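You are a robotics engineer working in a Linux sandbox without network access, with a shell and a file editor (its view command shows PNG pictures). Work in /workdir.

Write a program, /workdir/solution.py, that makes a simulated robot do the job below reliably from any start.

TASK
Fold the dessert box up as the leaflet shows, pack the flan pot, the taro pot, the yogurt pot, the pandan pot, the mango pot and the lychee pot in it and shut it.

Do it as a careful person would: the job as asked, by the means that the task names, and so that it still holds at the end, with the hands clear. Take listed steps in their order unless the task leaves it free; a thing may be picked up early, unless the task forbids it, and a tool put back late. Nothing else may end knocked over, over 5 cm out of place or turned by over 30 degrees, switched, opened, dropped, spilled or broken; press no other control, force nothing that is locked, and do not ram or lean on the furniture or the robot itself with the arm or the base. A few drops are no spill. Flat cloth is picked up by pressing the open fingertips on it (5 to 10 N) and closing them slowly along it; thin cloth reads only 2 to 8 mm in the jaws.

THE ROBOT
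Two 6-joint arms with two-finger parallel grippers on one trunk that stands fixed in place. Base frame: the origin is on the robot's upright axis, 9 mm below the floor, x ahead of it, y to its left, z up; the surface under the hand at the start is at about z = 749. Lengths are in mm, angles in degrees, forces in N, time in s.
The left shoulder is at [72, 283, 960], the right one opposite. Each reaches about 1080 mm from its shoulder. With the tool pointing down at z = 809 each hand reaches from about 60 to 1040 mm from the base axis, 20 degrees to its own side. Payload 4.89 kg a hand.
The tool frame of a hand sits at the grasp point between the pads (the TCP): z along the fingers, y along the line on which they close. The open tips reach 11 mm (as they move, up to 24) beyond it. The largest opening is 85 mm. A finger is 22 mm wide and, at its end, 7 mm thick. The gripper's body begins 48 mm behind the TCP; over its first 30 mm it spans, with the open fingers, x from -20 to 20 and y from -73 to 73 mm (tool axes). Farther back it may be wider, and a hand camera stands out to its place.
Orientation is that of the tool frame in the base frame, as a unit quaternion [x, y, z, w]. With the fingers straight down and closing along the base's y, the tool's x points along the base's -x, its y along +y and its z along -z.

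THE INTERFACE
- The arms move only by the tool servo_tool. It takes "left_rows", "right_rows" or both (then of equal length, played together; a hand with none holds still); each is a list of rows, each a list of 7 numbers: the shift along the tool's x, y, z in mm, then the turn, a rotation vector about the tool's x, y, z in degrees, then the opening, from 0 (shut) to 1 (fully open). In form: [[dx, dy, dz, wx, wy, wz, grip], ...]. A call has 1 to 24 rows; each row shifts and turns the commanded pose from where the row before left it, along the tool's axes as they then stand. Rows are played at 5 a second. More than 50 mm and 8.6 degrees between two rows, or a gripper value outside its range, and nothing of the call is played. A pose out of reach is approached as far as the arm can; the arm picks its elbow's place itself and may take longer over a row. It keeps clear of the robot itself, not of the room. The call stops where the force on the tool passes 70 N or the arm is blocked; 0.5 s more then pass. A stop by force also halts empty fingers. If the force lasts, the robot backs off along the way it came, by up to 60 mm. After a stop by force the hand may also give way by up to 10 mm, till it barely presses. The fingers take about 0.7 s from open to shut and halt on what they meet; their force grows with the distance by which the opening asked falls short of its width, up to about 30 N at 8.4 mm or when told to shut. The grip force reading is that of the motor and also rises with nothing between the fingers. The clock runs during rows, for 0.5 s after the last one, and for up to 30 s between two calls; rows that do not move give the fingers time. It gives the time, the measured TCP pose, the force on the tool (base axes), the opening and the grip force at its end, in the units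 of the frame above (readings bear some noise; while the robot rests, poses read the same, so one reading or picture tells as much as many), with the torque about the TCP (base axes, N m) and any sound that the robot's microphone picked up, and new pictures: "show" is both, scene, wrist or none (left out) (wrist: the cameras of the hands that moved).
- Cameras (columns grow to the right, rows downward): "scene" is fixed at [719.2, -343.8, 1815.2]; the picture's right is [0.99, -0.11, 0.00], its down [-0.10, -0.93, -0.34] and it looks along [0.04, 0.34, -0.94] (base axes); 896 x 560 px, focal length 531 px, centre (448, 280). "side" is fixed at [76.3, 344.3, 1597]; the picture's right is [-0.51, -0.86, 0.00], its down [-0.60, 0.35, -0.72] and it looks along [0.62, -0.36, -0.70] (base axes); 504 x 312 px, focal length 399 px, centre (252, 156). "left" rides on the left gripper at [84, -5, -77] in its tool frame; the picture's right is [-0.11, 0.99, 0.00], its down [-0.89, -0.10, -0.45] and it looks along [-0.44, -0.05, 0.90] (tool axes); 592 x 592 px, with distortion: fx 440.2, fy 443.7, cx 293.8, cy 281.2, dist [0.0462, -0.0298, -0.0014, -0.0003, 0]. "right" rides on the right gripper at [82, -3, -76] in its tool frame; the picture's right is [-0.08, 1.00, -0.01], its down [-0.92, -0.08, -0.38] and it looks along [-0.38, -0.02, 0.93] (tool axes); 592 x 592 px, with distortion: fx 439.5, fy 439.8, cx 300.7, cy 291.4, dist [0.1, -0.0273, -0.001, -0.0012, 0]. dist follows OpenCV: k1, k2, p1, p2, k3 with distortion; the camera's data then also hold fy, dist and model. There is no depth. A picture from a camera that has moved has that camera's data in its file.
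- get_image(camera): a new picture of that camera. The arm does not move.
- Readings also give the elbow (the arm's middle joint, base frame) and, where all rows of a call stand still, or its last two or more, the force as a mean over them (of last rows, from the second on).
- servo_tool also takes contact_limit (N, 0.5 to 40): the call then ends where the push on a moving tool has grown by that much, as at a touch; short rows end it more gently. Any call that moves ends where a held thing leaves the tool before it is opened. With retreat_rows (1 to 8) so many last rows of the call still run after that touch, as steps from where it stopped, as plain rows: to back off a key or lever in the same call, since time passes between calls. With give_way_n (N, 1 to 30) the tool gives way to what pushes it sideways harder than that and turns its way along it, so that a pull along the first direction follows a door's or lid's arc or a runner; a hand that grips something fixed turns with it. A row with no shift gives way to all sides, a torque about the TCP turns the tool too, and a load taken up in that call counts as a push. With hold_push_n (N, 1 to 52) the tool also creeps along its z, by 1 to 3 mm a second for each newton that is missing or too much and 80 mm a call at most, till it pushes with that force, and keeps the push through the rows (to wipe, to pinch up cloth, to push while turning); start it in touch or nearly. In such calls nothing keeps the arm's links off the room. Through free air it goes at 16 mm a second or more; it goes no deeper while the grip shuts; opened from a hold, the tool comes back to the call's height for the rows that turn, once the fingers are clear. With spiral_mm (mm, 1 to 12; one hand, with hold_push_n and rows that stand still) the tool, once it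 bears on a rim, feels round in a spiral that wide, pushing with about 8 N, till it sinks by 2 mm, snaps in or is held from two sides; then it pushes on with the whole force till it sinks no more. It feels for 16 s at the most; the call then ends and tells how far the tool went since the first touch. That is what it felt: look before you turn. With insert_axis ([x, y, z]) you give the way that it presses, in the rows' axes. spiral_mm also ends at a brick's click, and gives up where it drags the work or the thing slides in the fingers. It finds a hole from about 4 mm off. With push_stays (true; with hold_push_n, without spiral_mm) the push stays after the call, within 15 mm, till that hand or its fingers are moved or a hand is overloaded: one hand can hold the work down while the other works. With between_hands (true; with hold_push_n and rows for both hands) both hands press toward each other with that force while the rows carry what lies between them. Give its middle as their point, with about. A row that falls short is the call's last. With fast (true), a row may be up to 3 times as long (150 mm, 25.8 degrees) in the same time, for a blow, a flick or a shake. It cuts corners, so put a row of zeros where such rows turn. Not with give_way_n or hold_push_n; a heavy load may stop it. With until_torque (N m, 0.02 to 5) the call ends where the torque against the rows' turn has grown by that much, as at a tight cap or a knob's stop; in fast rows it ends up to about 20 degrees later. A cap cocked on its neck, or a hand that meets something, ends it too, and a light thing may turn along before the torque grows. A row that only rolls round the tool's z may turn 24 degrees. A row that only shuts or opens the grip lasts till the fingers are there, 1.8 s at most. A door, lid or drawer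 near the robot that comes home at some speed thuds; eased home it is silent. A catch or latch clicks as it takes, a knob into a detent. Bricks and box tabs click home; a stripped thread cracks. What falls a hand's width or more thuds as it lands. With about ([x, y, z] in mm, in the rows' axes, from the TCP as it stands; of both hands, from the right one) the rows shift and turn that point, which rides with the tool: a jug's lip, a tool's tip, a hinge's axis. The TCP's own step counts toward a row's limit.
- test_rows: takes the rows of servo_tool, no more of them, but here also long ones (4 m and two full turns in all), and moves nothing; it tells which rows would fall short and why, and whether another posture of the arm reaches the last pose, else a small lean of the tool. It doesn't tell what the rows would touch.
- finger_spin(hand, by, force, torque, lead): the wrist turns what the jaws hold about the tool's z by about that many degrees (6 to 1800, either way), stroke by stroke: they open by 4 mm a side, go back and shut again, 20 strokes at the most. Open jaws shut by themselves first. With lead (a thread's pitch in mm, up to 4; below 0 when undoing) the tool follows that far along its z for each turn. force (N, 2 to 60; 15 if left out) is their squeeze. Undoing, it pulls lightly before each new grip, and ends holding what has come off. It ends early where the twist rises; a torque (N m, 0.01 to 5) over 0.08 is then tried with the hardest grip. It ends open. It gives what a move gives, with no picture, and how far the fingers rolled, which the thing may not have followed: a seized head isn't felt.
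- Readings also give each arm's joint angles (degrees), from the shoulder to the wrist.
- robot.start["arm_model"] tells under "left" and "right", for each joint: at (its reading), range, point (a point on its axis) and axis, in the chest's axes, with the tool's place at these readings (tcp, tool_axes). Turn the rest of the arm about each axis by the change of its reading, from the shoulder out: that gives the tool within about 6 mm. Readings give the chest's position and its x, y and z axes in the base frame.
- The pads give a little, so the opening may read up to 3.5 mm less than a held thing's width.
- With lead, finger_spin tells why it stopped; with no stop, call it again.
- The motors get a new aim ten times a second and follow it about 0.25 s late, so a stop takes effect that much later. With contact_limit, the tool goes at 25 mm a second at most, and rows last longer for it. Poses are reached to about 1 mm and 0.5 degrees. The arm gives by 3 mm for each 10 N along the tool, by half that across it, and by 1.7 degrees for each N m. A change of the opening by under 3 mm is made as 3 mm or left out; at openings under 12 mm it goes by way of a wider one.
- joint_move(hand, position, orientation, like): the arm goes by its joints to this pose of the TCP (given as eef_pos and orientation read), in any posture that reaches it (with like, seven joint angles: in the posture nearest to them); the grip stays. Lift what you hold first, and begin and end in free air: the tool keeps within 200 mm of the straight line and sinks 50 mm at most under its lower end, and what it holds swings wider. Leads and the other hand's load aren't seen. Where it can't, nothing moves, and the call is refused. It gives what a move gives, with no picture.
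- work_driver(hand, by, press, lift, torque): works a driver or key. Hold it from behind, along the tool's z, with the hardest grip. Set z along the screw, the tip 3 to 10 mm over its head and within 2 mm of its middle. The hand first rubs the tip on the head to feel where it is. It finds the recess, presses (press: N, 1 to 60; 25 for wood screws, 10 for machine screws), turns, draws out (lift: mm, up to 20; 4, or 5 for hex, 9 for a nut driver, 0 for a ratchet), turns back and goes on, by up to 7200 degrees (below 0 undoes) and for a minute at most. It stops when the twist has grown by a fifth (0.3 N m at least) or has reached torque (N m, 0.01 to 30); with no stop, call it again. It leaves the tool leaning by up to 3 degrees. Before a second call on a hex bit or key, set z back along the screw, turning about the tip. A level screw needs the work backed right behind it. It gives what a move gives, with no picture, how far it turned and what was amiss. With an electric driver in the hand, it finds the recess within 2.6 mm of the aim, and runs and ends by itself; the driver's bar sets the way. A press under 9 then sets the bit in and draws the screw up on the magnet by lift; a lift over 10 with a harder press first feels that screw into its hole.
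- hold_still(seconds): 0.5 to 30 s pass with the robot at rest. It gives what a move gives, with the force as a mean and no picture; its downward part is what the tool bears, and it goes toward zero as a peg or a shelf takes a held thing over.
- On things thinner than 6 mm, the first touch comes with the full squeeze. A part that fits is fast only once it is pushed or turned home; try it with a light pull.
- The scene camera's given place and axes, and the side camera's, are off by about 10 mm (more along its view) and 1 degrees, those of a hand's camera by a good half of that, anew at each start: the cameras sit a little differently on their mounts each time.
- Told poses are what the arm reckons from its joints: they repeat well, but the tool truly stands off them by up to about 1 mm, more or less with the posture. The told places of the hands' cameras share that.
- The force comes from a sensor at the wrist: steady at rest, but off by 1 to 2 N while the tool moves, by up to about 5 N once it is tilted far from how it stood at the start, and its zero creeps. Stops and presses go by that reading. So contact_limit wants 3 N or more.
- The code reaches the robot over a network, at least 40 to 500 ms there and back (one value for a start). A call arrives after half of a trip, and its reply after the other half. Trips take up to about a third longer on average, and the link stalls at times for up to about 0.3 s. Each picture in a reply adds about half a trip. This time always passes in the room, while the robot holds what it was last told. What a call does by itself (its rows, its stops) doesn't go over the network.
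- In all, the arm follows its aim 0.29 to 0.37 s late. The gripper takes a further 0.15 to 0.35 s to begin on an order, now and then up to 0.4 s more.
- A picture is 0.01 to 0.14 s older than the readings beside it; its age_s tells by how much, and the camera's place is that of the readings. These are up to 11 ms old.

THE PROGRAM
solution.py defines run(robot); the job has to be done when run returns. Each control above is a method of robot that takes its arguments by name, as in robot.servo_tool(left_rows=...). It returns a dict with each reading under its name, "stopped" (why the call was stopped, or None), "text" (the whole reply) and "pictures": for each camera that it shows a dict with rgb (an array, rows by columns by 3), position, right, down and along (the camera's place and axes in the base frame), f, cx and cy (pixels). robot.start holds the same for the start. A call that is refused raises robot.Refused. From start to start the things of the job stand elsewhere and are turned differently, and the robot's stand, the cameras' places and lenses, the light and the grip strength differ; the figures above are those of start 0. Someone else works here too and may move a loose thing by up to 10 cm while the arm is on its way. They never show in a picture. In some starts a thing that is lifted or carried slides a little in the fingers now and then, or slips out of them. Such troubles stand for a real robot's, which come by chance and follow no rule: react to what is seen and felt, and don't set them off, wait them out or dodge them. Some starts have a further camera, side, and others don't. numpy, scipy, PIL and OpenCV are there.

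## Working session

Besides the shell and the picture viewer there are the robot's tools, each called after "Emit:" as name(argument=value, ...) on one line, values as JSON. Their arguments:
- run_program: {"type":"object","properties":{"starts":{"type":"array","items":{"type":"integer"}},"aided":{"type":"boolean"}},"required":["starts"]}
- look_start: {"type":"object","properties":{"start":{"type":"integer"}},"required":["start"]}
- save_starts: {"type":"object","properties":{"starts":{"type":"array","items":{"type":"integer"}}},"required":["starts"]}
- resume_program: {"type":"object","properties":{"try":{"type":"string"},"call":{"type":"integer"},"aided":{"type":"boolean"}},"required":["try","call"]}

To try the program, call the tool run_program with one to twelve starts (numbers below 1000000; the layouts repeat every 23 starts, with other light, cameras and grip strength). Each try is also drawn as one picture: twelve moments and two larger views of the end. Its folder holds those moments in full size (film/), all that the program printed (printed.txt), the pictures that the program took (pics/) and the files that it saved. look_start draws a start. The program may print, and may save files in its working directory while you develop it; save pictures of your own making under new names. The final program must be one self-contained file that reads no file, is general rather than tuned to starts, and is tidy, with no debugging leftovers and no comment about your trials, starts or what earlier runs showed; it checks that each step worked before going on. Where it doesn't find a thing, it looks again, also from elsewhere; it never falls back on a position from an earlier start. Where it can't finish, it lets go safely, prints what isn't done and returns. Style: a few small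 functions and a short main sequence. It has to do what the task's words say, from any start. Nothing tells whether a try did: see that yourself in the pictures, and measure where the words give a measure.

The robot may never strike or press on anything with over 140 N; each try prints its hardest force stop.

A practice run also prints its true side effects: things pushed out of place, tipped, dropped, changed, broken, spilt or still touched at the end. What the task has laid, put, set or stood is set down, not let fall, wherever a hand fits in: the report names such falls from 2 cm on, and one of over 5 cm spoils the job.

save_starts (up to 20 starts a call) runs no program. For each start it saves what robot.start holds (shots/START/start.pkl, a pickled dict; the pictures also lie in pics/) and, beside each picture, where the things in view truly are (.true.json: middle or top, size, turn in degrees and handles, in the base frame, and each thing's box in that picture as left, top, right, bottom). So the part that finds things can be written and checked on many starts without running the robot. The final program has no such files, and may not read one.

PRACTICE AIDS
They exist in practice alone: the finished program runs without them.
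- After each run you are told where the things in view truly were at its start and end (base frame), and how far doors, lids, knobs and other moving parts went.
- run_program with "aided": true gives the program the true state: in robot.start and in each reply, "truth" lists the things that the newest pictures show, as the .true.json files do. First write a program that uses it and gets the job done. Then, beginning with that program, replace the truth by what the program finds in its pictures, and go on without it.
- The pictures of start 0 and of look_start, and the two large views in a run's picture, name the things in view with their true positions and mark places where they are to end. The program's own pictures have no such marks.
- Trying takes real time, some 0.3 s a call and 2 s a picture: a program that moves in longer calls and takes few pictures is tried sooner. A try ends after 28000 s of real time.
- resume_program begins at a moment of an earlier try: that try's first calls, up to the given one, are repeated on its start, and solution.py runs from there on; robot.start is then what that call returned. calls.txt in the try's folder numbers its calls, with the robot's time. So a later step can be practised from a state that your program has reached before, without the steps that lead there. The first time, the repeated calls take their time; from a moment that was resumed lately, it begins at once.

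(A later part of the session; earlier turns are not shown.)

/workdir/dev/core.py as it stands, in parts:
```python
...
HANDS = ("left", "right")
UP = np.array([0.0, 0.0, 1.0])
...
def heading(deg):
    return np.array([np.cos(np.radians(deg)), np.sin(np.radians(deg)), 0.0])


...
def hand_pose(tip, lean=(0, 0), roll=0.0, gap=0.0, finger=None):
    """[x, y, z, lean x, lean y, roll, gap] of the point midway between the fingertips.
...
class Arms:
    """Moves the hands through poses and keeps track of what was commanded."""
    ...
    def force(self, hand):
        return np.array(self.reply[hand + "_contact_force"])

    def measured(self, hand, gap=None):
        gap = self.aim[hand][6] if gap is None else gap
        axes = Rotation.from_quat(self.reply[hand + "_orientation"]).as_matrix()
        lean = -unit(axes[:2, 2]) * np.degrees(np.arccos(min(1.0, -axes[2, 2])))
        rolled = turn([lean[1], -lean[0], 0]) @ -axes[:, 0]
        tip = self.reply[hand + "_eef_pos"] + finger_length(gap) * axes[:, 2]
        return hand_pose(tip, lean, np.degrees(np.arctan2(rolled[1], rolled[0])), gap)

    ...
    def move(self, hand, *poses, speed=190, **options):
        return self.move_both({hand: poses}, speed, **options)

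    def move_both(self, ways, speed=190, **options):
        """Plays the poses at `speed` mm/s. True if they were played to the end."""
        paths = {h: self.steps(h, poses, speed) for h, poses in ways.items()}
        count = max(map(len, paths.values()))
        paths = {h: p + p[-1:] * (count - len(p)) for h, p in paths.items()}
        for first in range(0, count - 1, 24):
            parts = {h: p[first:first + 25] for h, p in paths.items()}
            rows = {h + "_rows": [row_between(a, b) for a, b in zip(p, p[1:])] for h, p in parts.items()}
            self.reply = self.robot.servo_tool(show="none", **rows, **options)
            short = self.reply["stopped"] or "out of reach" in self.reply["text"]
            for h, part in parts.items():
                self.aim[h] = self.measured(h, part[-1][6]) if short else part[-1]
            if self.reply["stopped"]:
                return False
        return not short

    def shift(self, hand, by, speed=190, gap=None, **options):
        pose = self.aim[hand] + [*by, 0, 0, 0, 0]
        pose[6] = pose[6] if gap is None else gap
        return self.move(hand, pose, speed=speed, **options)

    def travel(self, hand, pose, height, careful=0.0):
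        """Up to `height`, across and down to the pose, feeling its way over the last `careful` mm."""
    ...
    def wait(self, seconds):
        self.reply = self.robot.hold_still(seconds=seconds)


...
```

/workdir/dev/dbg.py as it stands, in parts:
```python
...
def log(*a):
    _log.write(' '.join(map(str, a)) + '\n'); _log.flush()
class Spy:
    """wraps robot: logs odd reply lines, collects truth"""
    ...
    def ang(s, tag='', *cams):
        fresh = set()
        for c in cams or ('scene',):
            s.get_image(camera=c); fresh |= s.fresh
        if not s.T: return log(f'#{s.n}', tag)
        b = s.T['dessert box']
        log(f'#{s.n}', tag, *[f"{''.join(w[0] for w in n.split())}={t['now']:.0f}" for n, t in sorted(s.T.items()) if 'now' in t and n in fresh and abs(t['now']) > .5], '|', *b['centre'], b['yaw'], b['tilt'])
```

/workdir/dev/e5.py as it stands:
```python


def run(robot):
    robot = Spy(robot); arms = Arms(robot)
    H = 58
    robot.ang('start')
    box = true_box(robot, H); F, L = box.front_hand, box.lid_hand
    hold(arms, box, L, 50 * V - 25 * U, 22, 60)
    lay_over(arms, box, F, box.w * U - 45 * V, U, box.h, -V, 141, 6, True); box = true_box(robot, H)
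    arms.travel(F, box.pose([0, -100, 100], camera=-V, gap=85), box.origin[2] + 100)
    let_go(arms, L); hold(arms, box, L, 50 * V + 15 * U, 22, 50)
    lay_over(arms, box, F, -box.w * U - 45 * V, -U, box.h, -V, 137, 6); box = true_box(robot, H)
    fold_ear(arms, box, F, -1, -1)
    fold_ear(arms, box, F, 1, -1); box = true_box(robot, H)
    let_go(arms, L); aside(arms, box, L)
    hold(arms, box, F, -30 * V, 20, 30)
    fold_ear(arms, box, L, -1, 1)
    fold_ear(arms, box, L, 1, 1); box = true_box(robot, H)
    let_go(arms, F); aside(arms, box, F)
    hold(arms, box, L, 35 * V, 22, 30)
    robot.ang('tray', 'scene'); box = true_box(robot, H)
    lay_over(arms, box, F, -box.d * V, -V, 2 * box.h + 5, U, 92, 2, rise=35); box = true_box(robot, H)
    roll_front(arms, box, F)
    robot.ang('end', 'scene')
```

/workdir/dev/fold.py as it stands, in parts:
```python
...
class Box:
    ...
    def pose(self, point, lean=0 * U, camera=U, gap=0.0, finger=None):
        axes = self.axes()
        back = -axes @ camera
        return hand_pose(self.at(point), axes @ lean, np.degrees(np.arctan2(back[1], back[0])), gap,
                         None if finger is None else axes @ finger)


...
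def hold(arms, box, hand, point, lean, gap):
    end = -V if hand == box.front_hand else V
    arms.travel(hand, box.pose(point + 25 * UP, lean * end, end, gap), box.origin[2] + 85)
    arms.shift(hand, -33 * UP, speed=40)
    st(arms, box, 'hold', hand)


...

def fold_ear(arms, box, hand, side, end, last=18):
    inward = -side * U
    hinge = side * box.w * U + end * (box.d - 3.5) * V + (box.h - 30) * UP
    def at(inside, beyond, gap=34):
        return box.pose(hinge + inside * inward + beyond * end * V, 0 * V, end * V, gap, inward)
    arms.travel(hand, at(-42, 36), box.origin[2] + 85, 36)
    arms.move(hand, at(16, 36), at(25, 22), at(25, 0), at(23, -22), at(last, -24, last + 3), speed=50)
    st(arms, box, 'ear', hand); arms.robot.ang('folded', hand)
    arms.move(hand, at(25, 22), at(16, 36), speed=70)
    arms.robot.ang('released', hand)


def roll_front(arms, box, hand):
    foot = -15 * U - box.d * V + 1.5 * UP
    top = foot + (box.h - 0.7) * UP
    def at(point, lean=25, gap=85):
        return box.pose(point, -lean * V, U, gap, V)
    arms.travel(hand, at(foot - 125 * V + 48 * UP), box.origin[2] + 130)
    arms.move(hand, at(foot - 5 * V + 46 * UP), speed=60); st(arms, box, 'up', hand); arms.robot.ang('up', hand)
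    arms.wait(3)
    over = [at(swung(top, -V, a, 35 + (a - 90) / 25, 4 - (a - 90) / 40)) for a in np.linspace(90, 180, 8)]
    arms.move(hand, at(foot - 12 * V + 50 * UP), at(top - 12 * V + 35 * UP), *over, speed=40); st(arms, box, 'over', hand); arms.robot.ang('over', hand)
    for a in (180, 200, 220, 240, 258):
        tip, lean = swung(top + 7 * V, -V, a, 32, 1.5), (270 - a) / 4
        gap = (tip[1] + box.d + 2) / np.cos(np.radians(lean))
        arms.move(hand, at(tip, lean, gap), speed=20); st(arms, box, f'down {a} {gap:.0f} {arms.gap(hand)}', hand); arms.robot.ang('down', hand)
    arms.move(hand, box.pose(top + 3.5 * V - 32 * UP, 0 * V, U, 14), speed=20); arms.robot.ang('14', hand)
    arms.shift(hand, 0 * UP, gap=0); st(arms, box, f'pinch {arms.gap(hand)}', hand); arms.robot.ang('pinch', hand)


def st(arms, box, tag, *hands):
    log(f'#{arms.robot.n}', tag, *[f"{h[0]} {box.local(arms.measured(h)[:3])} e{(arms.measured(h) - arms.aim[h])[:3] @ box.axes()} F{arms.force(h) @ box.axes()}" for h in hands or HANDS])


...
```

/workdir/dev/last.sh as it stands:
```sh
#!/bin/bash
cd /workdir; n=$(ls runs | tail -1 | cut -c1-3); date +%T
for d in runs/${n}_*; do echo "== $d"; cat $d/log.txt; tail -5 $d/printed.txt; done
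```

View /workdir/tmp/a.png

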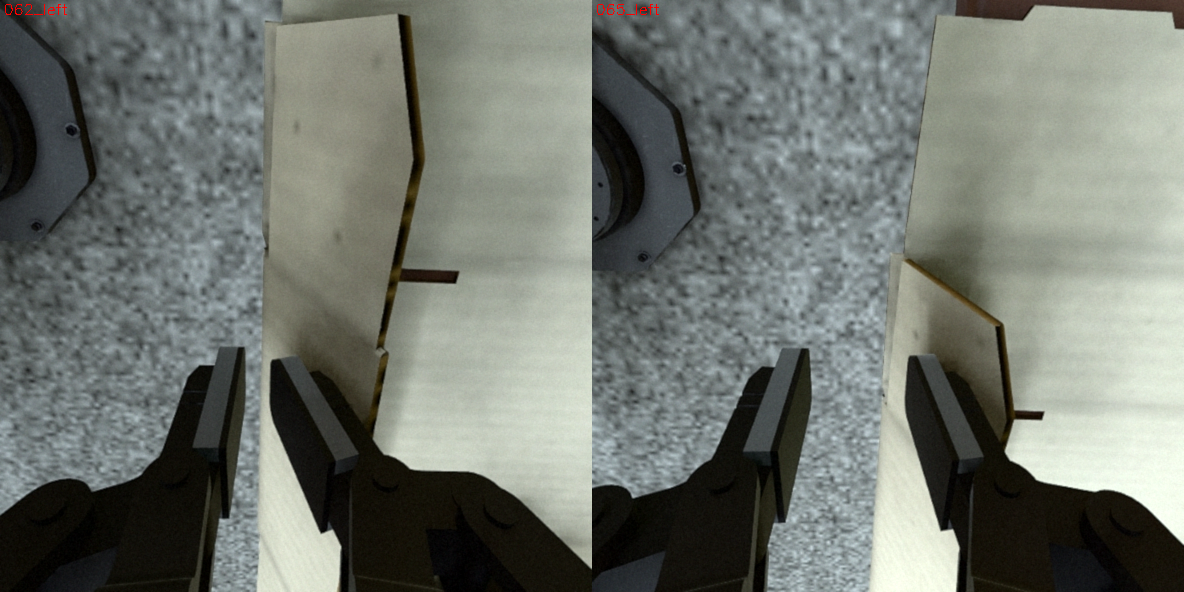

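```bash
cd /workdir && python3 - <<'EOF'
s=open('dev/core.py').read()
s=s.replace('''            for h, part in parts.items():
                self.aim[h] = self.measured(h, part[-1][6]) if short else part[-1]
            if self.reply["stopped"]:
                return False
''','''            for h, part in parts.items():
                self.aim[h] = self.measured(h, part[-1][6]) if short else part[-1]
            if self.reply["stopped"]:
                self.aim = {h: self.measured(h) for h in HANDS}
                return False
''')
open('dev/core.py','w').write(s)
s=open('dev/fold.py').read()
a=s.index('def fold_ear'); b=s.index('def roll_front')
s=s[:a]+'''def fold_ear(arms, box, hand, side, end, last=18):
    inward = -side * U
    hinge = side * box.w * U + end * (box.d - 3.5) * V + (box.h - 32) * UP
    def at(inside, beyond, gap=0, lower=0):
        return box.pose(hinge + inside * inward + beyond * end * V - lower * UP, 0 * V, end * V, gap, inward)
    arms.travel(hand, at(-38, 54, 0, 8), box.origin[2] + 85, 44)
    arms.move(hand, at(0, 54, 0, 8), at(18, 44, 0, 8), at(28, 28), at(30, 19), at(30, 19, 40), speed=50)
    st(arms, box, 'half', hand); arms.robot.ang('half', hand)
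    arms.move(hand, at(27, 0, 37), at(23, -22, 32), at(last, -24, last + 3), speed=50)
    st(arms, box, 'ear', hand); arms.robot.ang('folded', hand)
    arms.move(hand, at(27, 0, 40), at(27, 22, 44), speed=70)
    arms.robot.ang('released', hand)


'''+s[b:]
s=s.replace('''at(foot - 125 * V + 48 * UP), box''','''at(foot - 135 * V + 46 * UP, 30, 0), box''')
s=s.replace('''at(foot - 5 * V + 46 * UP), speed''','''at(foot - 5 * V + 46 * UP, 30, 0), speed''')
s=s.replace('''at(foot - 12 * V + 50 * UP), at(top - 12 * V + 35 * UP), *over''','''at(foot - 40 * V + 50 * UP), at(top - 40 * V + 30 * UP), *over''')
open('dev/fold.py','w').write(s)
s=open('dev/e5.py').read()
a=s.index('    hold(arms, box, L, 50 * V - 25'); b=s.index('    fold_ear(arms, box, F, -1, -1)')
s=s[:a]+'    arms.aim[L][2] -= 13.8\n'+s[b:]
open('dev/e6.py','w').write(s)
EOF
cat dev/core.py dev/dbg.py dev/fold.py dev/e6.py > solution.py
```

```text
(no output)
```

Emit:
resume_program(try="016_start5", call=37, aided=true)

```text
start 5: the program ran to its end; ended at 220 s after 81 calls; force stops 0; side effects: flan box is still touched; picture: runs/017_start5/film.png
truly, at the start (base frame, mm): dessert box middle [745.0, 86.0, 749.0], turned -179.0 degrees; flan pot middle [864.0, 311.0, 759.0], turned 110.0 degrees; dessert box inside top [745.0, 84.0, 750.0], turned -179.0 degrees; taro pot middle [1004.0, -367.0, 759.0], turned 124.0 degrees; yogurt pot middle [767.0, 504.0, 759.0], turned -109.0 degrees; pandan pot middle [782.0, -376.0, 759.0], turned 27.0 degrees; mango pot middle [740.0, -295.0, 759.0], turned -49.0 degrees; lychee pot middle [705.0, 376.0, 759.0], turned 24.0 degrees; dessert box right lid wing middle [631.0, -118.0, 749.0], turned to 0.0 degrees (shut 90.0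, open 0.0); dessert box right back ear middle [619.0, -15.0, 749.0], turned to 0.0 degrees (shut 90.0, open 0.0); dessert box right front ear middle [616.0, 184.0, 749.0], turned to -0.0 degrees (shut 90.0, open 0.0); dessert box lid middle [747.0, -113.0, 749.0], turned to -0.0 degrees (shut 90.0, open 0.0); dessert box lid flap middle [748.0, -205.0, 749.0], turned to 0.0 degrees (shut 90.0, open 0.0); dessert box right side middle [617.0, 85.0, 749.0], turned to -0.0 degrees (shut 90.0, open 0.0); dessert box back wall middle [746.0, -16.0, 749.0], turned to -0.0 degrees (shut 90.0, open 0.0); dessert box inner wall middle [743.0, 252.0, 749.0], turned to -0.0 degrees (shut 90.0, open 0.0)
truly, at the end (base frame, mm): dessert box middle [717.0, 48.0, 749.0], turned 179.0 degrees; flan pot middle [864.0, 311.0, 759.0], turned 110.0 degrees; dessert box inside top [717.0, 46.0, 750.0], turned 179.0 degrees; taro pot middle [1004.0, -367.0, 759.0], turned 124.0 degrees; yogurt pot middle [767.0, 504.0, 759.0], turned -109.0 degrees; pandan pot middle [782.0, -376.0, 759.0], turned 27.0 degrees; mango pot middle [740.0, -295.0, 759.0], turned -49.0 degrees; lychee pot middle [705.0, 376.0, 759.0], turned 24.0 degrees; dessert box front wall middle [719.0, 150.0, 749.0], turned to 0.8 degrees (shut 90.0, open 0.0); dessert box back wall middle [715.0, -54.0, 749.0], turned to 0.0 degrees (shut 90.0, open 0.0); dessert box left front ear middle [800.0, 133.0, 782.0], turned to 54.3 degrees (shut 90.0, open 0.0); dessert box wall top middle [720.0, 182.0, 750.0], turned to -0.3 degrees (shut 90.0, open 0.0); dessert box left back ear middle [792.0, -29.0, 783.0], turned to 80.0 degrees (shut 90.0, open 0.0); dessert box right back ear middle [631.0, -25.0, 787.0], turned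 to 80.0 degrees (shut 90.0, open 0.0); dessert box inner wall middle [721.0, 213.0, 750.0], turned to -0.1 degrees (shut 90.0, open 0.0); dessert box left side middle [822.0, 46.0, 777.0], turned to 77.0 degrees (shut 90.0, open 0.0)
truly, parts that move: dessert box right lid wing turns from 90 (shut) to 0 (open) degrees: 0 at the start, 0 to 0 on the way, 0 at the end; dessert box right back ear turns from 90 (shut) to 0 (open) degrees: 0 at the start, -2.5 to 154 on the way, 80 at the end; dessert box right front ear turns from 90 (shut) to 0 (open) degrees: -0 at the start, -2.5 to 35.6 on the way, 18.1 at the end; dessert box lid turns from 90 (shut) to 0 (open) degrees: -0 at the start, -0 to -0 on the way, -0 at the end; dessert box lid flap turns from 90 (shut) to 0 (open) degrees: 0 at the start, 0 to 0 on the way, 0 at the end; dessert box right side turns from 90 (shut) to 0 (open) degrees: -0 at the start, -0 to 135.7 on the way, 64.7 at the end; dessert box back wall turns from 90 (shut) to 0 (open) degrees: -0 at the start, -0 to 0.7 on the way, 0 at the end; dessert box inner wall turns from 90 (shut) to 0 (open) degrees: -0 at the start, -0.1 to 0.3 on the way, -0.1 at the end
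```

```bash
cd /workdir && dev/last.sh
```

```text
04:00:37
== runs/017_start5
#1 start ls=77 rbe=-1 rs=79 | 689.0 82.0 749.0 -173.0 0
#4 half l [-87.9 -88.8  25.7] e[ 0.6 -0.3 -0.3] F[ 0.7 -0.7  0.3]
#5 half lfe=81 ls=82 rbe=-1 rs=79 | 690.0 82.0 749.0 -173.0 0
   >>#6 stopped in row 6 (left hand): the held thing left the tool; the commanded pose is now the measured one
#6 ear l [-100.6  -52.8   28.9] e[0. 0. 0.] F[-0.3 -0.9  0. ]
#7 folded bw=1 lfe=99 ls=90 rbe=-1 rs=79 | 695.0 69.0 749.0 179.0 1
#9 released lfe=58 ls=78 rbe=-1 rs=79 | 695.0 69.0 749.0 179.0 0
#12 half l [ 88.1 -90.3  27.1] e[-0.4 -1.8  1.1] F[-0.1 -1.6  0.6]
#13 half ls=77 rbe=-1 rfe=36 rs=93 | 705.0 66.0 749.0 176.0 0
#14 ear l [ 91.1 -48.6  26.4] e[ 0.1 -3.1  0.4] F[ 1.2 -4.5  0. ]
#15 folded ls=77 rbe=-1 rfe=18 rs=96 wt=1 | 713.0 47.0 749.0 -179.0 0
#17 released ls=77 rbe=-1 rfe=18 rs=80 wt=1 | 717.0 48.0 749.0 178.0 0
#21 hold l [ -0.8 -32.2   5.2] e[-0.8 -2.2 13.2] F[ 3.3 -0.2 25.4]
#24 half r [-89.2  88.7  25. ] e[-0.7  0.2 -1. ] F[-0.2  0.8 -0.4]
#25 half lbe=79 lfe=54 ls=83 rfe=18 rs=79 wt=1 | 716.0 48.0 749.0 178.0 0
#26 ear r [-91.5  45.3  25.4] e[-0.5 -0.2 -0.6] F[-0.   0.9  0. ]
#27 folded lbe=154 lfe=54 ls=86 rfe=18 rs=79 wt=1 | 716.0 48.0 749.0 178.0 0
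#29 released lbe=80 lfe=54 ls=77 rfe=18 rs=79 wt=1 | 716.0 48.0 749.0 178.0 0
#32 half r [88.4 88.7 24.5] e[-0.1  0.2 -1.5] F[0.1 0.8 0.1]
#33 half lfe=54 ls=77 rbe=81 rfe=18 rs=85 wt=1 | 716.0 48.0 749.0 178.0 0
#34 ear r [91.5 46.4 24.7] e[ 0.5  0.9 -1.3] F[ 1.4  1.7 -1.5]
#35 folded lfe=54 ls=77 rbe=154 rfe=18 rs=90 wt=1 | 716.0 48.0 749.0 178.0 0
#37 released lfe=54 ls=77 rbe=80 rfe=18 rs=80 wt=1 | 716.0 48.0 749.0 178.0 0
   >>#38 stopped in row 3 (left hand): the held thing left the tool; the commanded pose is now the measured one
#42 hold r [-0.9 34.7  6.1] e[-0.9 -0.3 14.1] F[ 4.1  0.7 27. ]
#43 tray lbe=80 lfe=54 ls=77 rbe=80 rfe=18 rs=80 | 716.0 48.0 749.0 178.0 0
#47 table l [   0.6 -161.4    6.5] e[ 0.6 -1.4  2.1] F[ 0.8 -0.5  4.1]
#48 pry0 l [   0.1 -149.8    6.6] e[ 0.1 -5.8  2.1] F[  1.3 -13.6   3.5]
#49 pry1 l [   0.1 -125.    72.4] e[ 0.1 -0.1  0.4] F[ 0.8 -0.5 -0.5]
#50 free l [   0.4 -158.5   46.9] e[ 0.4 -0.2  0.2] F[ 0.2  0.1 -0.1]
#51 pried fw=1 lbe=80 lfe=54 ls=77 rbe=80 rs=65 | 717.0 48.0 749.0 179.0 0
#53 table l [   0.2 -160.6    7.2] e[ 0.2 -0.6  1.5] F[2.1 0.3 3.9]
#54 pry0 l [  -0.5 -149.6    6.6] e[-0.5 -5.6  0.9] F[  0.3 -14.8   2.6]
#55 sweep l [ -0.1 -42.6 115.4] e[-0.1  0.4  0.6] F[-0.1  0.2 -0.1]
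#56 folded fw=1 lbe=80 lfe=54 ls=77 rbe=80 rfe=18 rs=65 | 717.0 47.0 749.0 179.0 0
#59 released fw=1 lbe=80 lfe=54 ls=77 rbe=80 | 717.0 48.0 749.0 179.0 0
#61 up l [-14.7 -77.8  48.3] e[0.3 0.2 0.8] F[ 1.8 -0.7 -0.9]
#62 up fw=1 lbe=80 lfe=54 ls=77 rbe=80 | 717.0 48.0 749.0 179.0 0
#65 over l [-15.4 -73.1  43.5] e[-0.4 -0.2  0.9] F[ 1.2 -0.6 -0.5]
#66 over fw=1 lbe=80 lfe=54 ls=77 rbe=80 | 717.0 48.0 749.0 179.0 0
#67 down 180 44 44.1 l [-15.5 -54.8  53.3] e[-0.5 -0.3  1.5] F[ 1.  -0.6 -0.8]
#68 down fw=1 lbe=80 lfe=54 ls=77 rbe=80 rs=65 | 717.0 48.0 749.0 179.0 0
#69 down 200 42 41.0 l [-15.5 -55.3  43.8] e[-0.5 -0.1  0.8] F[ 0.9 -0.2 -0.4]
#70 down fw=1 lbe=80 lfe=54 ls=77 rbe=80 rs=65 | 717.0 48.0 749.0 179.0 0
#71 down 220 35 35.3 l [-15.  -58.2  36.4] e[-0.  -0.5  0.9] F[ 0.6  0.1 -0.1]
#72 down fw=1 lbe=80 lfe=54 ls=77 rbe=80 | 717.0 48.0 749.0 179.0 0
#73 down 240 27 25.8 l [-15.3 -62.2  31.4] e[-0.3 -0.3  1.3] F[0.1 0.3 0. ]
#74 down fw=1 lbe=80 lfe=54 ls=77 rbe=80 | 717.0 48.0 749.0 179.0 0
#75 down 258 17 17.1 l [-14.6 -66.7  28.8] e[ 0.4 -0.3  1.4] F[-0.3 -0.  -0.1]
#76 down fw=1 lbe=80 lfe=54 ls=77 rbe=80 | 717.0 48.0 749.0 179.0 0
#78 14 fw=1 lbe=80 lfe=54 ls=77 rbe=80 | 717.0 48.0 749.0 179.0 0
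#79 pinch 0.0 l [-15.3 -69.8  27.7] e[-0.3 -0.3  0.9] F[-0.4  0.5  0.4]
#80 pinch fw=1 lbe=80 lfe=54 ls=77 rbe=80 | 717.0 48.0 749.0 179.0 0
#81 end fw=1 lbe=80 lfe=54 ls=77 rbe=80 | 717.0 48.0 749.0 179.0 0
```

```bash
cd /workdir && python3 - <<'EOF'
s=open('dev/fold.py').read()
s=s.replace("at(30, 19), at(30, 19, 40), speed=50)","at(30, 19), at(30, 19, 58), speed=50)")
s=s.replace("at(27, 0, 37), at(23, -22, 32), at(last, -24, last + 3)","at(27, 0, 56), at(24, -22, 54), at(last, -24, last + 5)")
s=s.replace("at(27, 0, 40), at(27, 22, 44), speed=70","at(24, -22, 54), at(27, 0, 56), at(27, 22, 56), speed=70")
s=s.replace("side, end, last=18","side, end, last=15")
open('dev/fold.py','w').write(s)
EOF
cat dev/core.py dev/dbg.py dev/fold.py dev/e6.py > solution.py
```

```text
(no output)
```

Emit:
resume_program(try="016_start5", call=37, aided=true)

```text
start 5: the program ran to its end; ended at 216 s after 81 calls; force stops 0; side effects: flan box is still touched; picture: runs/018_start5/film.png
truly, at the start (base frame, mm): dessert box middle [745.0, 86.0, 749.0], turned -179.0 degrees; flan pot middle [864.0, 311.0, 759.0], turned 110.0 degrees; dessert box inside top [745.0, 84.0, 750.0], turned -179.0 degrees; taro pot middle [1004.0, -367.0, 759.0], turned 124.0 degrees; yogurt pot middle [767.0, 504.0, 759.0], turned -109.0 degrees; pandan pot middle [782.0, -376.0, 759.0], turned 27.0 degrees; mango pot middle [740.0, -295.0, 759.0], turned -49.0 degrees; lychee pot middle [705.0, 376.0, 759.0], turned 24.0 degrees; dessert box right lid wing middle [631.0, -118.0, 749.0], turned to 0.0 degrees (shut 90.0, open 0.0); dessert box right back ear middle [619.0, -15.0, 749.0], turned to 0.0 degrees (shut 90.0, open 0.0); dessert box right front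 ear middle [616.0, 184.0, 749.0], turned to -0.0 degrees (shut 90.0, open 0.0); dessert box lid middle [747.0, -113.0, 749.0], turned to -0.0 degrees (shut 90.0, open 0.0); dessert box lid flap middle [748.0, -205.0, 749.0], turned to 0.0 degrees (shut 90.0, open 0.0); dessert box right side middle [617.0, 85.0, 749.0], turned to -0.0 degrees (shut 90.0, open 0.0); dessert box back wall middle [746.0, -16.0, 749.0], turned to -0.0 degrees (shut 90.0, open 0.0); dessert box inner wall middle [743.0, 252.0, 749.0], turned to -0.0 degrees (shut 90.0, open 0.0)
truly, at the end (base frame, mm): dessert box middle [693.0, 81.0, 749.0], turned -173.0 degrees; flan pot middle [864.0, 311.0, 759.0], turned 110.0 degrees; dessert box inside top [693.0, 80.0, 750.0], turned -173.0 degrees; taro pot middle [1004.0, -367.0, 759.0], turned 124.0 degrees; yogurt pot middle [767.0, 504.0, 759.0], turned -109.0 degrees; pandan pot middle [782.0, -376.0, 759.0], turned 27.0 degrees; mango pot middle [740.0, -295.0, 759.0], turned -49.0 degrees; lychee pot middle [705.0, 376.0, 759.0], turned 24.0 degrees; dessert box front wall middle [679.0, 182.0, 749.0], turned to 0.6 degrees (shut 90.0, open 0.0); dessert box back wall middle [706.0, -20.0, 749.0], turned to 0.0 degrees (shut 90.0, open 0.0); dessert box left front ear middle [760.0, 165.0, 784.0], turned to 81.6 degrees (shut 90.0, open 0.0); dessert box right back ear middle [626.0, -1.0, 783.0], turned to 83.8 degrees (shut 90.0, open 0.0); dessert box wall top middle [675.0, 214.0, 749.0], turned to -0.4 degrees (shut 90.0, open 0.0); dessert box left back ear middle [779.0, 18.0, 784.0], turned to 81.2 degrees (shut 90.0, open 0.0); dessert box right front ear middle [607.0, 144.0, 784.0], turned to 82.3 degrees (shut 90.0, open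 0.0); dessert box inner wall middle [671.0, 246.0, 749.0], turned to -0.4 degrees (shut 90.0, open 0.0)
truly, parts that move: dessert box right lid wing turns from 90 (shut) to 0 (open) degrees: 0 at the start, 0 to 0 on the way, 0 at the end; dessert box right back ear turns from 90 (shut) to 0 (open) degrees: 0 at the start, -1.2 to 155.9 on the way, 83.8 at the end; dessert box right front ear turns from 90 (shut) to 0 (open) degrees: -0 at the start, -1.2 to 156.7 on the way, 82.3 at the end; dessert box lid turns from 90 (shut) to 0 (open) degrees: -0 at the start, -0.1 to -0 on the way, -0.1 at the end; dessert box lid flap turns from 90 (shut) to 0 (open) degrees: 0 at the start, 0 to 0 on the way, 0 at the end; dessert box right side turns from 90 (shut) to 0 (open) degrees: -0 at the start, -0 to 85.7 on the way, 76.4 at the end; dessert box back wall turns from 90 (shut) to 0 (open) degrees: -0 at the start, -0 to 0.1 on the way, 0 at the end; dessert box inner wall turns from 90 (shut) to 0 (open) degrees: -0 at the start, -0.4 to -0 on the way, -0.4 at the end
```

```bash
cd /workdir && dev/last.sh
```

```text
04:04:36
== runs/018_start5
#1 start ls=77 rbe=-1 rs=79 | 689.0 82.0 749.0 -173.0 0
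#4 half l [-97.7 -89.1  26. ] e[-0.2 -0.6  0. ] F[ 0.1 -0.7  0.7]
#5 half lfe=81 ls=83 rbe=-1 rs=79 | 690.0 82.0 749.0 -173.0 0
#6 ear l [-94.1 -45.7  25.2] e[-0.6 -0.2 -0.8] F[-0.2 -0.7 -0.1]
#7 folded lfe=156 ls=86 rbe=-1 rs=79 | 690.0 82.0 749.0 -173.0 0
#9 released lfe=82 ls=75 rbe=-1 rs=79 | 690.0 82.0 749.0 -173.0 0
#12 half l [ 97.3 -89.7  25.9] e[-0.2 -1.2 -0.1] F[-0.6 -0.1  0.7]
#13 half ls=75 rbe=-1 rfe=79 rs=84 | 690.0 82.0 749.0 -173.0 0
#14 ear l [ 93.9 -46.9  25.5] e[ 0.4 -1.4 -0.5] F[ 1.1 -0.9  0.3]
#15 folded ls=75 rbe=-1 rfe=157 rs=84 | 690.0 82.0 749.0 -173.0 0
#17 released ls=75 rbe=-1 rfe=82 rs=77 | 690.0 82.0 749.0 -173.0 0
#21 hold l [ -1.5 -30.6   4.9] e[-1.5 -0.6 12.9] F[ 4.7 -2.1 27.5]
#24 half r [-96.8  89.3  26.2] e[0.7 0.8 0.2] F[0.3 0.6 0.9]
#25 half lbe=81 lfe=82 ls=83 rfe=82 rs=77 | 690.0 81.0 749.0 -173.0 0
#26 ear r [-92.8  46.3  25.3] e[ 0.7  0.8 -0.7] F[-0.3  0.6 -0.8]
#27 folded lbe=155 lfe=82 ls=87 rfe=82 rs=77 | 690.0 81.0 749.0 -173.0 0
#29 released lbe=81 lfe=82 ls=75 rfe=82 rs=77 | 690.0 81.0 749.0 -173.0 0
#32 half r [98.4 88.8 26.5] e[0.9 0.3 0.5] F[ 0.4 -0.  -0.2]
#33 half lfe=82 ls=75 rbe=81 rfe=82 rs=84 | 690.0 81.0 749.0 -173.0 0
#34 ear r [93.9 46.2 26.1] e[0.4 0.7 0.1] F[ 0.4 -0.3 -0.1]
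#35 folded lbe=81 lfe=82 ls=75 rbe=156 rfe=82 rs=86 | 690.0 81.0 749.0 -173.0 0
#37 released lfe=82 ls=75 rbe=84 rfe=82 rs=76 | 690.0 81.0 749.0 -173.0 0
   >>#38 stopped in row 3 (left hand): the held thing left the tool; the commanded pose is now the measured one
#42 hold r [-0.5 35.2  6.6] e[-0.5  0.2 14.6] F[ 7.4  2.1 29.3]
#43 tray lbe=81 lfe=82 ls=75 rbe=84 rfe=82 rs=76 | 692.0 82.0 749.0 -173.0 0
#46 table l [  -0.7 -160.7    7.1] e[-0.7 -0.7  1.4] F[1.3 0.1 3.1]
#47 pry0 l [  -1.  -149.     6.7] e[-1. -5.  1.] F[  1.3 -13.9   2.5]
#48 pry1 l [  -0.2 -125.1   72.7] e[-0.2 -0.2  0.7] F[ 0.6 -0.2 -1.3]
#49 free l [   0.1 -158.5   47.4] e[ 0.1 -0.1  0.7] F[0.1 0.5 0. ]
#50 pried fw=1 lbe=81 ls=75 rbe=84 rs=76 | 692.0 81.0 749.0 -173.0 0
#53 table l [  -0.5 -160.1    6.9] e[-0.5 -0.1  2.3] F[ 2.1 -0.3  3.8]
#54 pry0 l [  -1.  -149.     6.6] e[-1. -5.  2.] F[  2.5 -13.2   3.8]
#55 sweep l [ -0.5 -42.8 116.1] e[-0.5  0.2  1.2] F[ 0.  -0.6 -0.4]
#56 folded fw=1 lbe=81 lfe=82 ls=75 rbe=84 rfe=82 rs=76 | 692.0 81.0 749.0 -173.0 0
#59 released fw=1 lbe=81 lfe=82 rbe=84 rfe=82 | 692.0 81.0 749.0 -173.0 0
#61 up l [-14.8 -77.9  48.2] e[0.2 0.1 0.7] F[ 1.4 -0.9 -1.1]
#62 up fw=1 lbe=81 lfe=82 rbe=84 rfe=82 | 693.0 81.0 749.0 -173.0 0
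#65 over l [-15.  -73.   43.6] e[-0. -0.  1.] F[ 1.1 -0.6 -0.9]
#66 over fw=1 lbe=81 lfe=82 rbe=84 rfe=82 | 693.0 81.0 749.0 -173.0 0
#67 down 180 44 44.8 l [-15.2 -54.6  53.2] e[-0.2 -0.1  1.4] F[ 0.9 -0.7 -1.2]
#68 down fw=1 lbe=81 lfe=82 rbe=84 rfe=82 rs=76 | 693.0 81.0 749.0 -173.0 0
#69 down 200 42 42.2 l [-15.6 -55.6  44.6] e[-0.6 -0.4  1.6] F[ 0.8 -0.4 -0.4]
#70 down fw=1 lbe=81 lfe=82 rbe=84 rfe=82 rs=76 | 693.0 81.0 749.0 -173.0 0
#71 down 220 35 35.0 l [-15.1 -58.   36.9] e[-0.1 -0.2  1.4] F[ 0.7  0.1 -0.2]
#72 down fw=1 lbe=81 lfe=82 rbe=84 rfe=82 rs=76 | 693.0 81.0 749.0 -173.0 0
#73 down 240 27 27.0 l [-15.2 -62.8  31.8] e[-0.2 -1.   1.7] F[0.  0.4 0.2]
#74 down fw=1 lbe=81 lfe=82 rbe=84 rfe=82 rs=76 | 693.0 81.0 749.0 -173.0 0
#75 down 258 17 16.7 l [-15.3 -67.3  28.9] e[-0.3 -0.9  1.6] F[-0.4  0.5  0.3]
#76 down fw=1 lbe=81 lfe=82 rbe=84 rfe=82 | 693.0 81.0 749.0 -173.0 0
#78 14 fw=1 lbe=81 lfe=82 rbe=84 rfe=82 | 693.0 81.0 749.0 -173.0 0
#79 pinch 0.0 l [-15.2 -69.4  28.3] e[-0.2  0.1  1.5] F[-0.2  0.4 -0.1]
#80 pinch fw=1 lbe=81 lfe=82 rbe=84 rfe=82 | 693.0 81.0 749.0 -173.0 0
#81 end fw=1 lbe=81 lfe=82 rbe=84 rfe=82 | 693.0 81.0 749.0 -173.0 0
```

```bash
cd /workdir && cp dev/fold.py dev/fold_A.py
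cat > dev/fold.py <<'EOF'


U, V = np.array([1.0, 0, 0]), np.array([0, 1.0, 0])


class Box:
    """The box's own frame: u across it, v toward the lid, z up from the table."""

    def __init__(self, origin, yaw, width, depth, height):
        self.origin, self.yaw = np.array(origin, float), yaw
        self.w, self.d, self.h = width / 2, depth / 2, height

    def moved(self, origin, yaw):
        return Box([*origin[:2], self.origin[2]], yaw, 2 * self.w, 2 * self.d, self.h)

    def placed(self, point, at, yaw):
        """The box turned to `yaw`, with its `point` lying on `at`."""
        return self.moved(at - self.moved([0, 0], yaw).at(point), yaw)

    def axes(self):
        return np.column_stack([heading(self.yaw), heading(self.yaw + 90), UP])

    def at(self, point):
        return self.origin + np.asarray(point, float) @ self.axes().T

    def local(self, point):
        return (np.asarray(point, float) - self.origin) @ self.axes()

    def side(self, hand):
        """The direction across the box toward this hand's own side."""
        return U * np.sign(heading(self.yaw)[1]) * (1 if hand == "left" else -1)

    def near(self):
        """The direction along the box toward the robot."""
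        return V * np.sign(heading(self.yaw)[1])

    def pose(self, point, lean, camera, gap=0.0, finger=None):
        axes = self.axes()
        back = -axes @ camera
        return hand_pose(self.at(point), axes @ lean, np.degrees(np.arctan2(back[1], back[0])), gap,
                         None if finger is None else axes @ finger)


def wrapped(deg):
    return (deg + 180) % 360 - 180


def swung(hinge, out, angle, reach, behind=0.0):
    """The point `reach` from a hinge and `behind` a panel that has been folded by `angle`."""
    c, s = heading(angle)[:2]
    return hinge + (reach * c + behind * s) * out + (reach * s - behind * c) * UP


def between(box, goal, pivot, spin):
    """Poses of the box on its way to the goal, turning by `spin` about its point `pivot`."""
    return [box.placed(pivot, (1 - k) * box.at(pivot) + k * goal.at(pivot), box.yaw + k * spin)
            for k in np.linspace(0, 1, 3 + int(abs(spin) / 6))]


def aside(arms, box, hand):
    arms.travel(hand, box.pose(230 * box.side(hand) + 130 * UP, 0 * U, box.near(), arms.aim[hand][6]), box.origin[2] + 100)


def let_go(arms, hand, by=30):
    top = arms.aim[hand] + [0, 0, by, 0, 0, 0, 0]
    if not arms.move(hand, top, speed=60):
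        arms.move(hand, top)


def drag(arms, box, hand, goal):
    pivot, spin = 55 * V, wrapped(goal.yaw - box.yaw)
    camera = -heading(-spin / 2) @ box.axes()
    arms.travel(hand, box.pose(pivot + 20 * UP, 0 * U, camera, 80), box.origin[2] + 85)
    arms.shift(hand, -24 * UP, speed=30); st(arms, box, 'press', hand)
    arms.move(hand, *[b.pose(pivot - 4 * UP, 0 * U, camera, 80) for b in between(box, goal, pivot, spin)], speed=80)
    st(arms, goal, 'dragged', hand)
    let_go(arms, hand)


def hold(arms, box, hand, across, along, lean=10, gap=40):
    side = box.side(hand)
    arms.travel(hand, box.pose(across * side + along * V + 75 * UP, lean * side, side, gap), box.origin[2] + 85)
    arms.shift(hand, -58 * UP, speed=70)
    arms.shift(hand, -28 * UP, speed=35)
    st(arms, box, 'hold', hand)


def lay_over(arms, box, hand, hinge, out, length, camera, angle, seconds):
    def at(fold, reach):
        lean = np.interp(fold, [10, 70], [40, 10])
        gap = np.interp(fold, [50, 130, 160], [60, 30, 14])
        return box.pose(swung(hinge + 1.5 * UP, out, fold, reach, 1.5), lean * out, camera, gap, out)
    def arc(first, last):
        return [at(a, length - 12) for a in np.linspace(first, last, 2 + int(abs(last - first) / 9))]
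    below = -np.degrees(16 / length)
    arms.travel(hand, at(0, length + 12) + [0, 0, 25, 0, 0, 0, 0], box.origin[2] + 100)
    arms.move(hand, at(below, length + 12), *arc(below, angle), speed=max(55, length / 2))
    st(arms, box, 'sweep', hand); arms.robot.ang('folded', hand)
    arms.wait(seconds)
    arms.move(hand, *arc(angle, angle * 0.45), speed=110); arms.robot.ang('released', hand)


def fold_ear(arms, box, hand, end):
    side = box.side(hand)
    hinge = side * box.w + (box.d - 3.5) * end + (box.h - 32) * UP
    def at(inside, beyond, gap=0, lower=0):
        return box.pose(hinge - inside * side + beyond * end - lower * UP, 5 * side, box.near(), gap, -side)
    arms.travel(hand, at(-38, 54, 0, 8), box.origin[2] + 85, 44)
    arms.move(hand, at(0, 54, 0, 8), at(18, 44, 0, 8), at(28, 28), at(30, 19), at(30, 19, 58), speed=60)
    arms.move(hand, at(27, 0, 56), at(24, -22, 54), at(15, -24, 20), speed=50)
    st(arms, box, 'ear', hand)
    arms.move(hand, at(24, -22, 54), at(27, 0, 56), at(27, 22, 56), speed=70)
    arms.robot.ang('released', hand)


def roll_front(arms, box, hand):
    side = box.side(hand)
    foot = 20 * side - box.d * V + 1.5 * UP
    top = foot + (box.h - 0.7) * UP
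    def at(point, lean=25, gap=85):
        return box.pose(point, -lean * V, side, gap, V)
    arms.travel(hand, at(foot - 135 * V + 46 * UP, 30, 0), box.origin[2] + 130)
    arms.move(hand, at(foot - 5 * V + 46 * UP, 30, 0), speed=60); st(arms, box, 'up', hand); arms.robot.ang('up', hand)
    arms.wait(3)
    over = [at(swung(top, -V, a, 35 + (a - 90) / 25, 4 - (a - 90) / 40)) for a in np.linspace(90, 180, 8)]
    arms.move(hand, at(foot - 40 * V + 50 * UP), at(top - 40 * V + 30 * UP), *over, speed=40); st(arms, box, 'over', hand); arms.robot.ang('over', hand)
    for a in (180, 200, 220, 240, 258):
        tip, lean = swung(top + 7 * V, -V, a, 32, 1.5), (270 - a) / 4
        gap = (tip[1] + box.d + 2) / np.cos(np.radians(lean))
        arms.move(hand, at(tip, lean, gap), speed=20); st(arms, box, f'down {a} {gap:.0f} {arms.gap(hand)}', hand); arms.robot.ang('down', hand)
    arms.move(hand, box.pose(top + 3.5 * V - 32 * UP, 0 * V, side, 14), speed=20); arms.robot.ang('14', hand)
    arms.shift(hand, 0 * UP, gap=0); st(arms, box, f'pinch {arms.gap(hand)}', hand); arms.robot.ang('pinch', hand)


def st(arms, box, tag, *hands):
    log(f'#{arms.robot.n}', tag, *[f"{h[0]} {box.local(arms.measured(h)[:3])} e{(arms.measured(h) - arms.aim[h])[:3] @ box.axes()} F{arms.force(h) @ box.axes()}" for h in hands or HANDS])


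def true_box(robot, h):
    b = robot.T['dessert box']
    return Box([*b['centre'][:2], b['foot_top_z'][0] + .4], b['yaw'], *b['size'][:2], h)
EOF
cat > dev/e7.py <<'EOF'


def run(robot):
    robot = Spy(robot); arms = Arms(robot)
    H = 58
    box = true_box(robot, H); F, L = HANDS
    aside(arms, box.moved([657, 34], -81), L)
    drag(arms, box, F, box.moved([657, 34], -81))
    robot.ang('dragged'); box = true_box(robot, H)
    aside(arms, box, F)
    for holder, folder in ((L, F), (F, L)):
        hold(arms, box, holder, 35, 8)
        side = box.side(folder)
        lay_over(arms, box, folder, box.w * side - (box.d - 17) * V, side, box.h, -V, 141, 5)
        if folder == L:
            fold_ear(arms, box, L, -V); fold_ear(arms, box, L, V)
        let_go(arms, holder); aside(arms, box, holder)
    hold(arms, box, L, 35, 8)
    fold_ear(arms, box, F, V); fold_ear(arms, box, F, -V)
    let_go(arms, L); hold(arms, box, L, 0, 62, 5)
    robot.ang('tray', 'scene'); box = true_box(robot, H)
    lay_over(arms, box, F, 20 * box.side(F) - box.d * V, -V, 2 * box.h + 5, box.side(F), 88, 1)
    roll_front(arms, box, F)
    robot.ang('end', 'scene')
EOF
cat dev/core.py dev/dbg.py dev/fold.py dev/e7.py > solution.py
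```

```text
(no output)
```

Emit:
run_program(starts=[5], aided=true)

```text
start 5: the program crashed; ended at 15 s after 7 calls; force stops 0; side effects: none; picture: runs/019_start5/film.png
truly, at the start (base frame, mm): dessert box middle [745.0, 86.0, 749.0], turned -179.0 degrees; flan pot middle [864.0, 311.0, 759.0], turned 110.0 degrees; dessert box inside top [745.0, 84.0, 750.0], turned -179.0 degrees; taro pot middle [1004.0, -367.0, 759.0], turned 124.0 degrees; yogurt pot middle [767.0, 504.0, 759.0], turned -109.0 degrees; pandan pot middle [782.0, -376.0, 759.0], turned 27.0 degrees; mango pot middle [740.0, -295.0, 759.0], turned -49.0 degrees; lychee pot middle [705.0, 376.0, 759.0], turned 24.0 degrees; dessert box right lid wing middle [631.0, -118.0, 749.0], turned to 0.0 degrees (shut 90.0, open 0.0); dessert box right back ear middle [619.0, -15.0, 749.0], turned to 0.0 degrees (shut 90.0, open 0.0); dessert box right front ear middle [616.0, 184.0, 749.0], turned to -0.0 degrees (shut 90.0, open 0.0); dessert box lid middle [747.0, -113.0, 749.0], turned to -0.0 degrees (shut 90.0, open 0.0); dessert box lid flap middle [748.0, -205.0, 749.0], turned to 0.0 degrees (shut 90.0, open 0.0); dessert box right side middle [617.0, 85.0, 749.0], turned to -0.0 degrees (shut 90.0, open 0.0); dessert box back wall middle [746.0, -16.0, 749.0], turned to -0.0 degrees (shut 90.0, open 0.0); dessert box inner wall middle [743.0, 252.0, 749.0], turned to -0.0 degrees (shut 90.0, open 0.0)
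truly, at the end (base frame, mm): dessert box middle [743.0, 86.0, 749.0], turned -179.0 degrees; flan pot middle [864.0, 311.0, 759.0], turned 110.0 degrees; dessert box inside top [743.0, 84.0, 750.0], turned -179.0 degrees; taro pot middle [1004.0, -367.0, 759.0], turned 124.0 degrees; yogurt pot middle [767.0, 504.0, 759.0], turned -109.0 degrees; pandan pot middle [782.0, -376.0, 759.0], turned 27.0 degrees; mango pot middle [740.0, -295.0, 759.0], turned -49.0 degrees; lychee pot middle [705.0, 376.0, 759.0], turned 24.0 degrees; dessert box left side middle [870.0, 88.0, 749.0], turned to 0.0 degrees (shut 90.0, open 0.0); dessert box lid flap middle [747.0, -205.0, 749.0], turned to -0.0 degrees (shut 90.0, open 0.0); dessert box left back ear middle [872.0, -11.0, 749.0], turned to 0.0 degrees (shut 90.0, open 0.0); dessert box lid middle [746.0, -113.0, 749.0], turned to 0.0 degrees (shut 90.0, open 0.0); dessert box right lid wing middle [630.0, -118.0, 749.0], turned to 0.0 degrees (shut 90.0, open 0.0); dessert box left front ear middle [869.0, 188.0, 749.0], turned to 0.0 degrees (shut 90.0, open 0.0); dessert box back wall middle [744.0, -16.0, 749.0], turned to -0.0 degrees (shut 90.0, open 0.0); dessert box left lid wing middle [862.0, -114.0, 749.0], turned to 0.0 degrees (shut 90.0, open 0.0)
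truly, parts that move: dessert box right lid wing turns from 90 (shut) to 0 (open) degrees: 0 at the start, 0 to 0 on the way, 0 at the end; dessert box right back ear turns from 90 (shut) to 0 (open) degrees: 0 at the start, 0 to 0 on the way, 0 at the end; dessert box right front ear turns from 90 (shut) to 0 (open) degrees: -0 at the start, -0 to -0 on the way, -0 at the end; dessert box lid turns from 90 (shut) to 0 (open) degrees: -0 at the start, -0 to -0 on the way, 0 at the end; dessert box lid flap turns from 90 (shut) to 0 (open) degrees: 0 at the start, 0 to 0 on the way, -0 at the end; dessert box right side turns from 90 (shut) to 0 (open) degrees: -0 at the start, -0 to -0 on the way, 0 at the end; dessert box back wall turns from 90 (shut) to 0 (open) degrees: -0 at the start, -0 to -0 on the way, -0 at the end; dessert box inner wall turns from 90 (shut) to 0 (open) degrees: -0 at the start, -0 to -0 on the way, -0 at the end
Traceback (most recent call last):
  File "solution.py", line 304, in run
    aside(arms, box, F)
    ~~~~~^^^^^^^^^^^^^^
  File "solution.py", line 214, in aside
    arms.travel(hand, box.pose(230 * box.side(hand) + 130 * UP, 0 * U, box.near(), arms.aim[hand][6]), box.origin[2] + 100)
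    ~~~~~~~~~~~^^^^^^^^^^^^^^^^^^^^^^^^^^^^^^^^^^^^^^^^^^^^^^^^^^^^^^^^^^^^^^^^^^^^^^^^^^^^^^^^^^^^^^^^^^^^^^^^^^^^^^^^^^^^
  File "solution.py", line 115, in travel
    raise Trouble(f"the {hand} hand did not get to its place")
<run_path>.Trouble: the left hand did not get to its place
```

```bash
cd /workdir && dev/last.sh
```

```text
04:08:50
== runs/019_start5
#3 press l [-0.1 55.2  2.6] e[-0.1  0.2  6.6] F[ 3.9 -1.9 14. ]
   >>#4 stopped in row 7 (left hand): the held thing left the tool; the commanded pose is now the measured one
#4 dragged l [12.7 80.4  3.2] e[0. 0. 0.] F[0.2 0.2 2.8]
#6 dragged | 743.0 86.0 749.0 -179.0 0
   >>#7 left hand out of reach, approached as far as the arm can: row 10 (row 10: joint 3 at its end (1 is at the shoulder); short by 5.0 mm and 1.0 degrees)
    arms.travel(hand, box.pose(230 * box.side(hand) + 130 * UP, 0 * U, box.near(), arms.aim[hand][6]), box.origin[2] + 100)
    ~~~~~~~~~~~^^^^^^^^^^^^^^^^^^^^^^^^^^^^^^^^^^^^^^^^^^^^^^^^^^^^^^^^^^^^^^^^^^^^^^^^^^^^^^^^^^^^^^^^^^^^^^^^^^^^^^^^^^^^
  File "solution.py", line 115, in travel
    raise Trouble(f"the {hand} hand did not get to its place")
<run_path>.Trouble: the left hand did not get to its place
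```

```bash
cd /workdir && python3 - <<'EOF'
s=open('dev/fold.py').read()
a=s.index('    def side(self'); b=s.index('    def pose(self')
s=s[:a]+'''    def facing(self, direction):
        return max((U, -U, V, -V), key=lambda axis: self.axes() @ axis @ direction)

    def side(self, hand):
        """The axis of the box that points most toward this hand's own side."""
        return self.facing(V if hand == "left" else -V)

    def near(self):
        """The axis of the box that points most toward the robot."""
        return self.facing(-U)

'''+s[b:]
a=s.index('def drag('); b=s.index('def lay_over')
s=s[:a]+'''def drag(arms, box, hand, goal):
    arms.travel(hand, hand_pose(box.at(20 * UP)), box.origin[2] + 85)
    arms.shift(hand, -22 * UP, speed=30); st(arms, box, 'press', hand)
    arms.shift(hand, goal.origin - box.origin, speed=80)
    st(arms, goal, 'dragged', hand)
    let_go(arms, hand)


def grip(arms, box, hand, point, camera):
    arms.travel(hand, box.pose(point, 0 * U, camera, 60), box.origin[2] + 100, 42)
    arms.shift(hand, 0 * UP, gap=0); st(arms, box, f'grip {arms.gap(hand)}', hand)


def release(arms, hand):
    arms.shift(hand, 0 * UP, gap=50)
    let_go(arms, hand, 50)


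def carry(arms, box, hand, goal, spin, pivot=55 * V):
    start = arms.aim[hand]
    point = box.local(start[:3])
    arms.move(hand, *[hand_pose(b.at(point), roll=start[5] + b.yaw - box.yaw) for b in between(box, goal, pivot, spin)], speed=90)
    st(arms, goal, 'carried', hand); log('want', goal.origin, goal.yaw)


def hold(arms, box, hand, point, lean=10, gap=40):
    side = box.side(hand)
    arms.travel(hand, box.pose(point + 75 * UP, lean * side, side, gap), box.origin[2] + 85)
    arms.shift(hand, -58 * UP, speed=70)
    arms.shift(hand, -28 * UP, speed=35)
    st(arms, box, 'hold', hand)


'''+s[b:]
open('dev/fold.py','w').write(s)
open('dev/e7.py','w').write('''

def run(robot):
    robot = Spy(robot); arms = Arms(robot)
    H = 58
    box = true_box(robot, H); F, L = HANDS
    drag(arms, box, F, box.moved([700, 86], box.yaw))
    robot.ang('dragged'); box = true_box(robot, H)
    aside(arms, box, F)
    near = box.near()
    hold(arms, box, L, 50 * V - 25 * near, 20)
    lay_over(arms, box, F, box.w * near - 45 * V, near, box.h, -V, 141, 5)
    let_go(arms, L); aside(arms, box, L)
    grip(arms, box, F, box.w * near + (box.h - 32) * UP, -V)
    goal = box.moved([657, 34], -81)
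    carry(arms, box, F, goal, wrapped(goal.yaw - box.yaw))
    release(arms, F); aside(arms, goal, F)
    robot.ang('carried'); box = true_box(robot, H)
    side = box.side(F)
    hold(arms, box, L, 8 * V - 35 * side)
    lay_over(arms, box, F, box.w * side - (box.d - 17) * V, side, box.h, -V, 141, 5)
    fold_ear(arms, box, F, -V); fold_ear(arms, box, F, V)
    let_go(arms, L); aside(arms, box, L)
    hold(arms, box, F, 8 * V + 35 * side)
    fold_ear(arms, box, L, V); fold_ear(arms, box, L, -V)
    let_go(arms, F); aside(arms, box, F); hold(arms, box, L, 62 * V, 5)
    robot.ang('tray', 'scene'); box = true_box(robot, H)
    lay_over(arms, box, F, 20 * box.side(F) - box.d * V, -V, 2 * box.h + 5, box.side(F), 88, 1)
    roll_front(arms, box, F)
    robot.ang('end', 'scene')
''')
EOF
cat dev/core.py dev/dbg.py dev/fold.py dev/e7.py > solution.py
```

```text
(no output)
```

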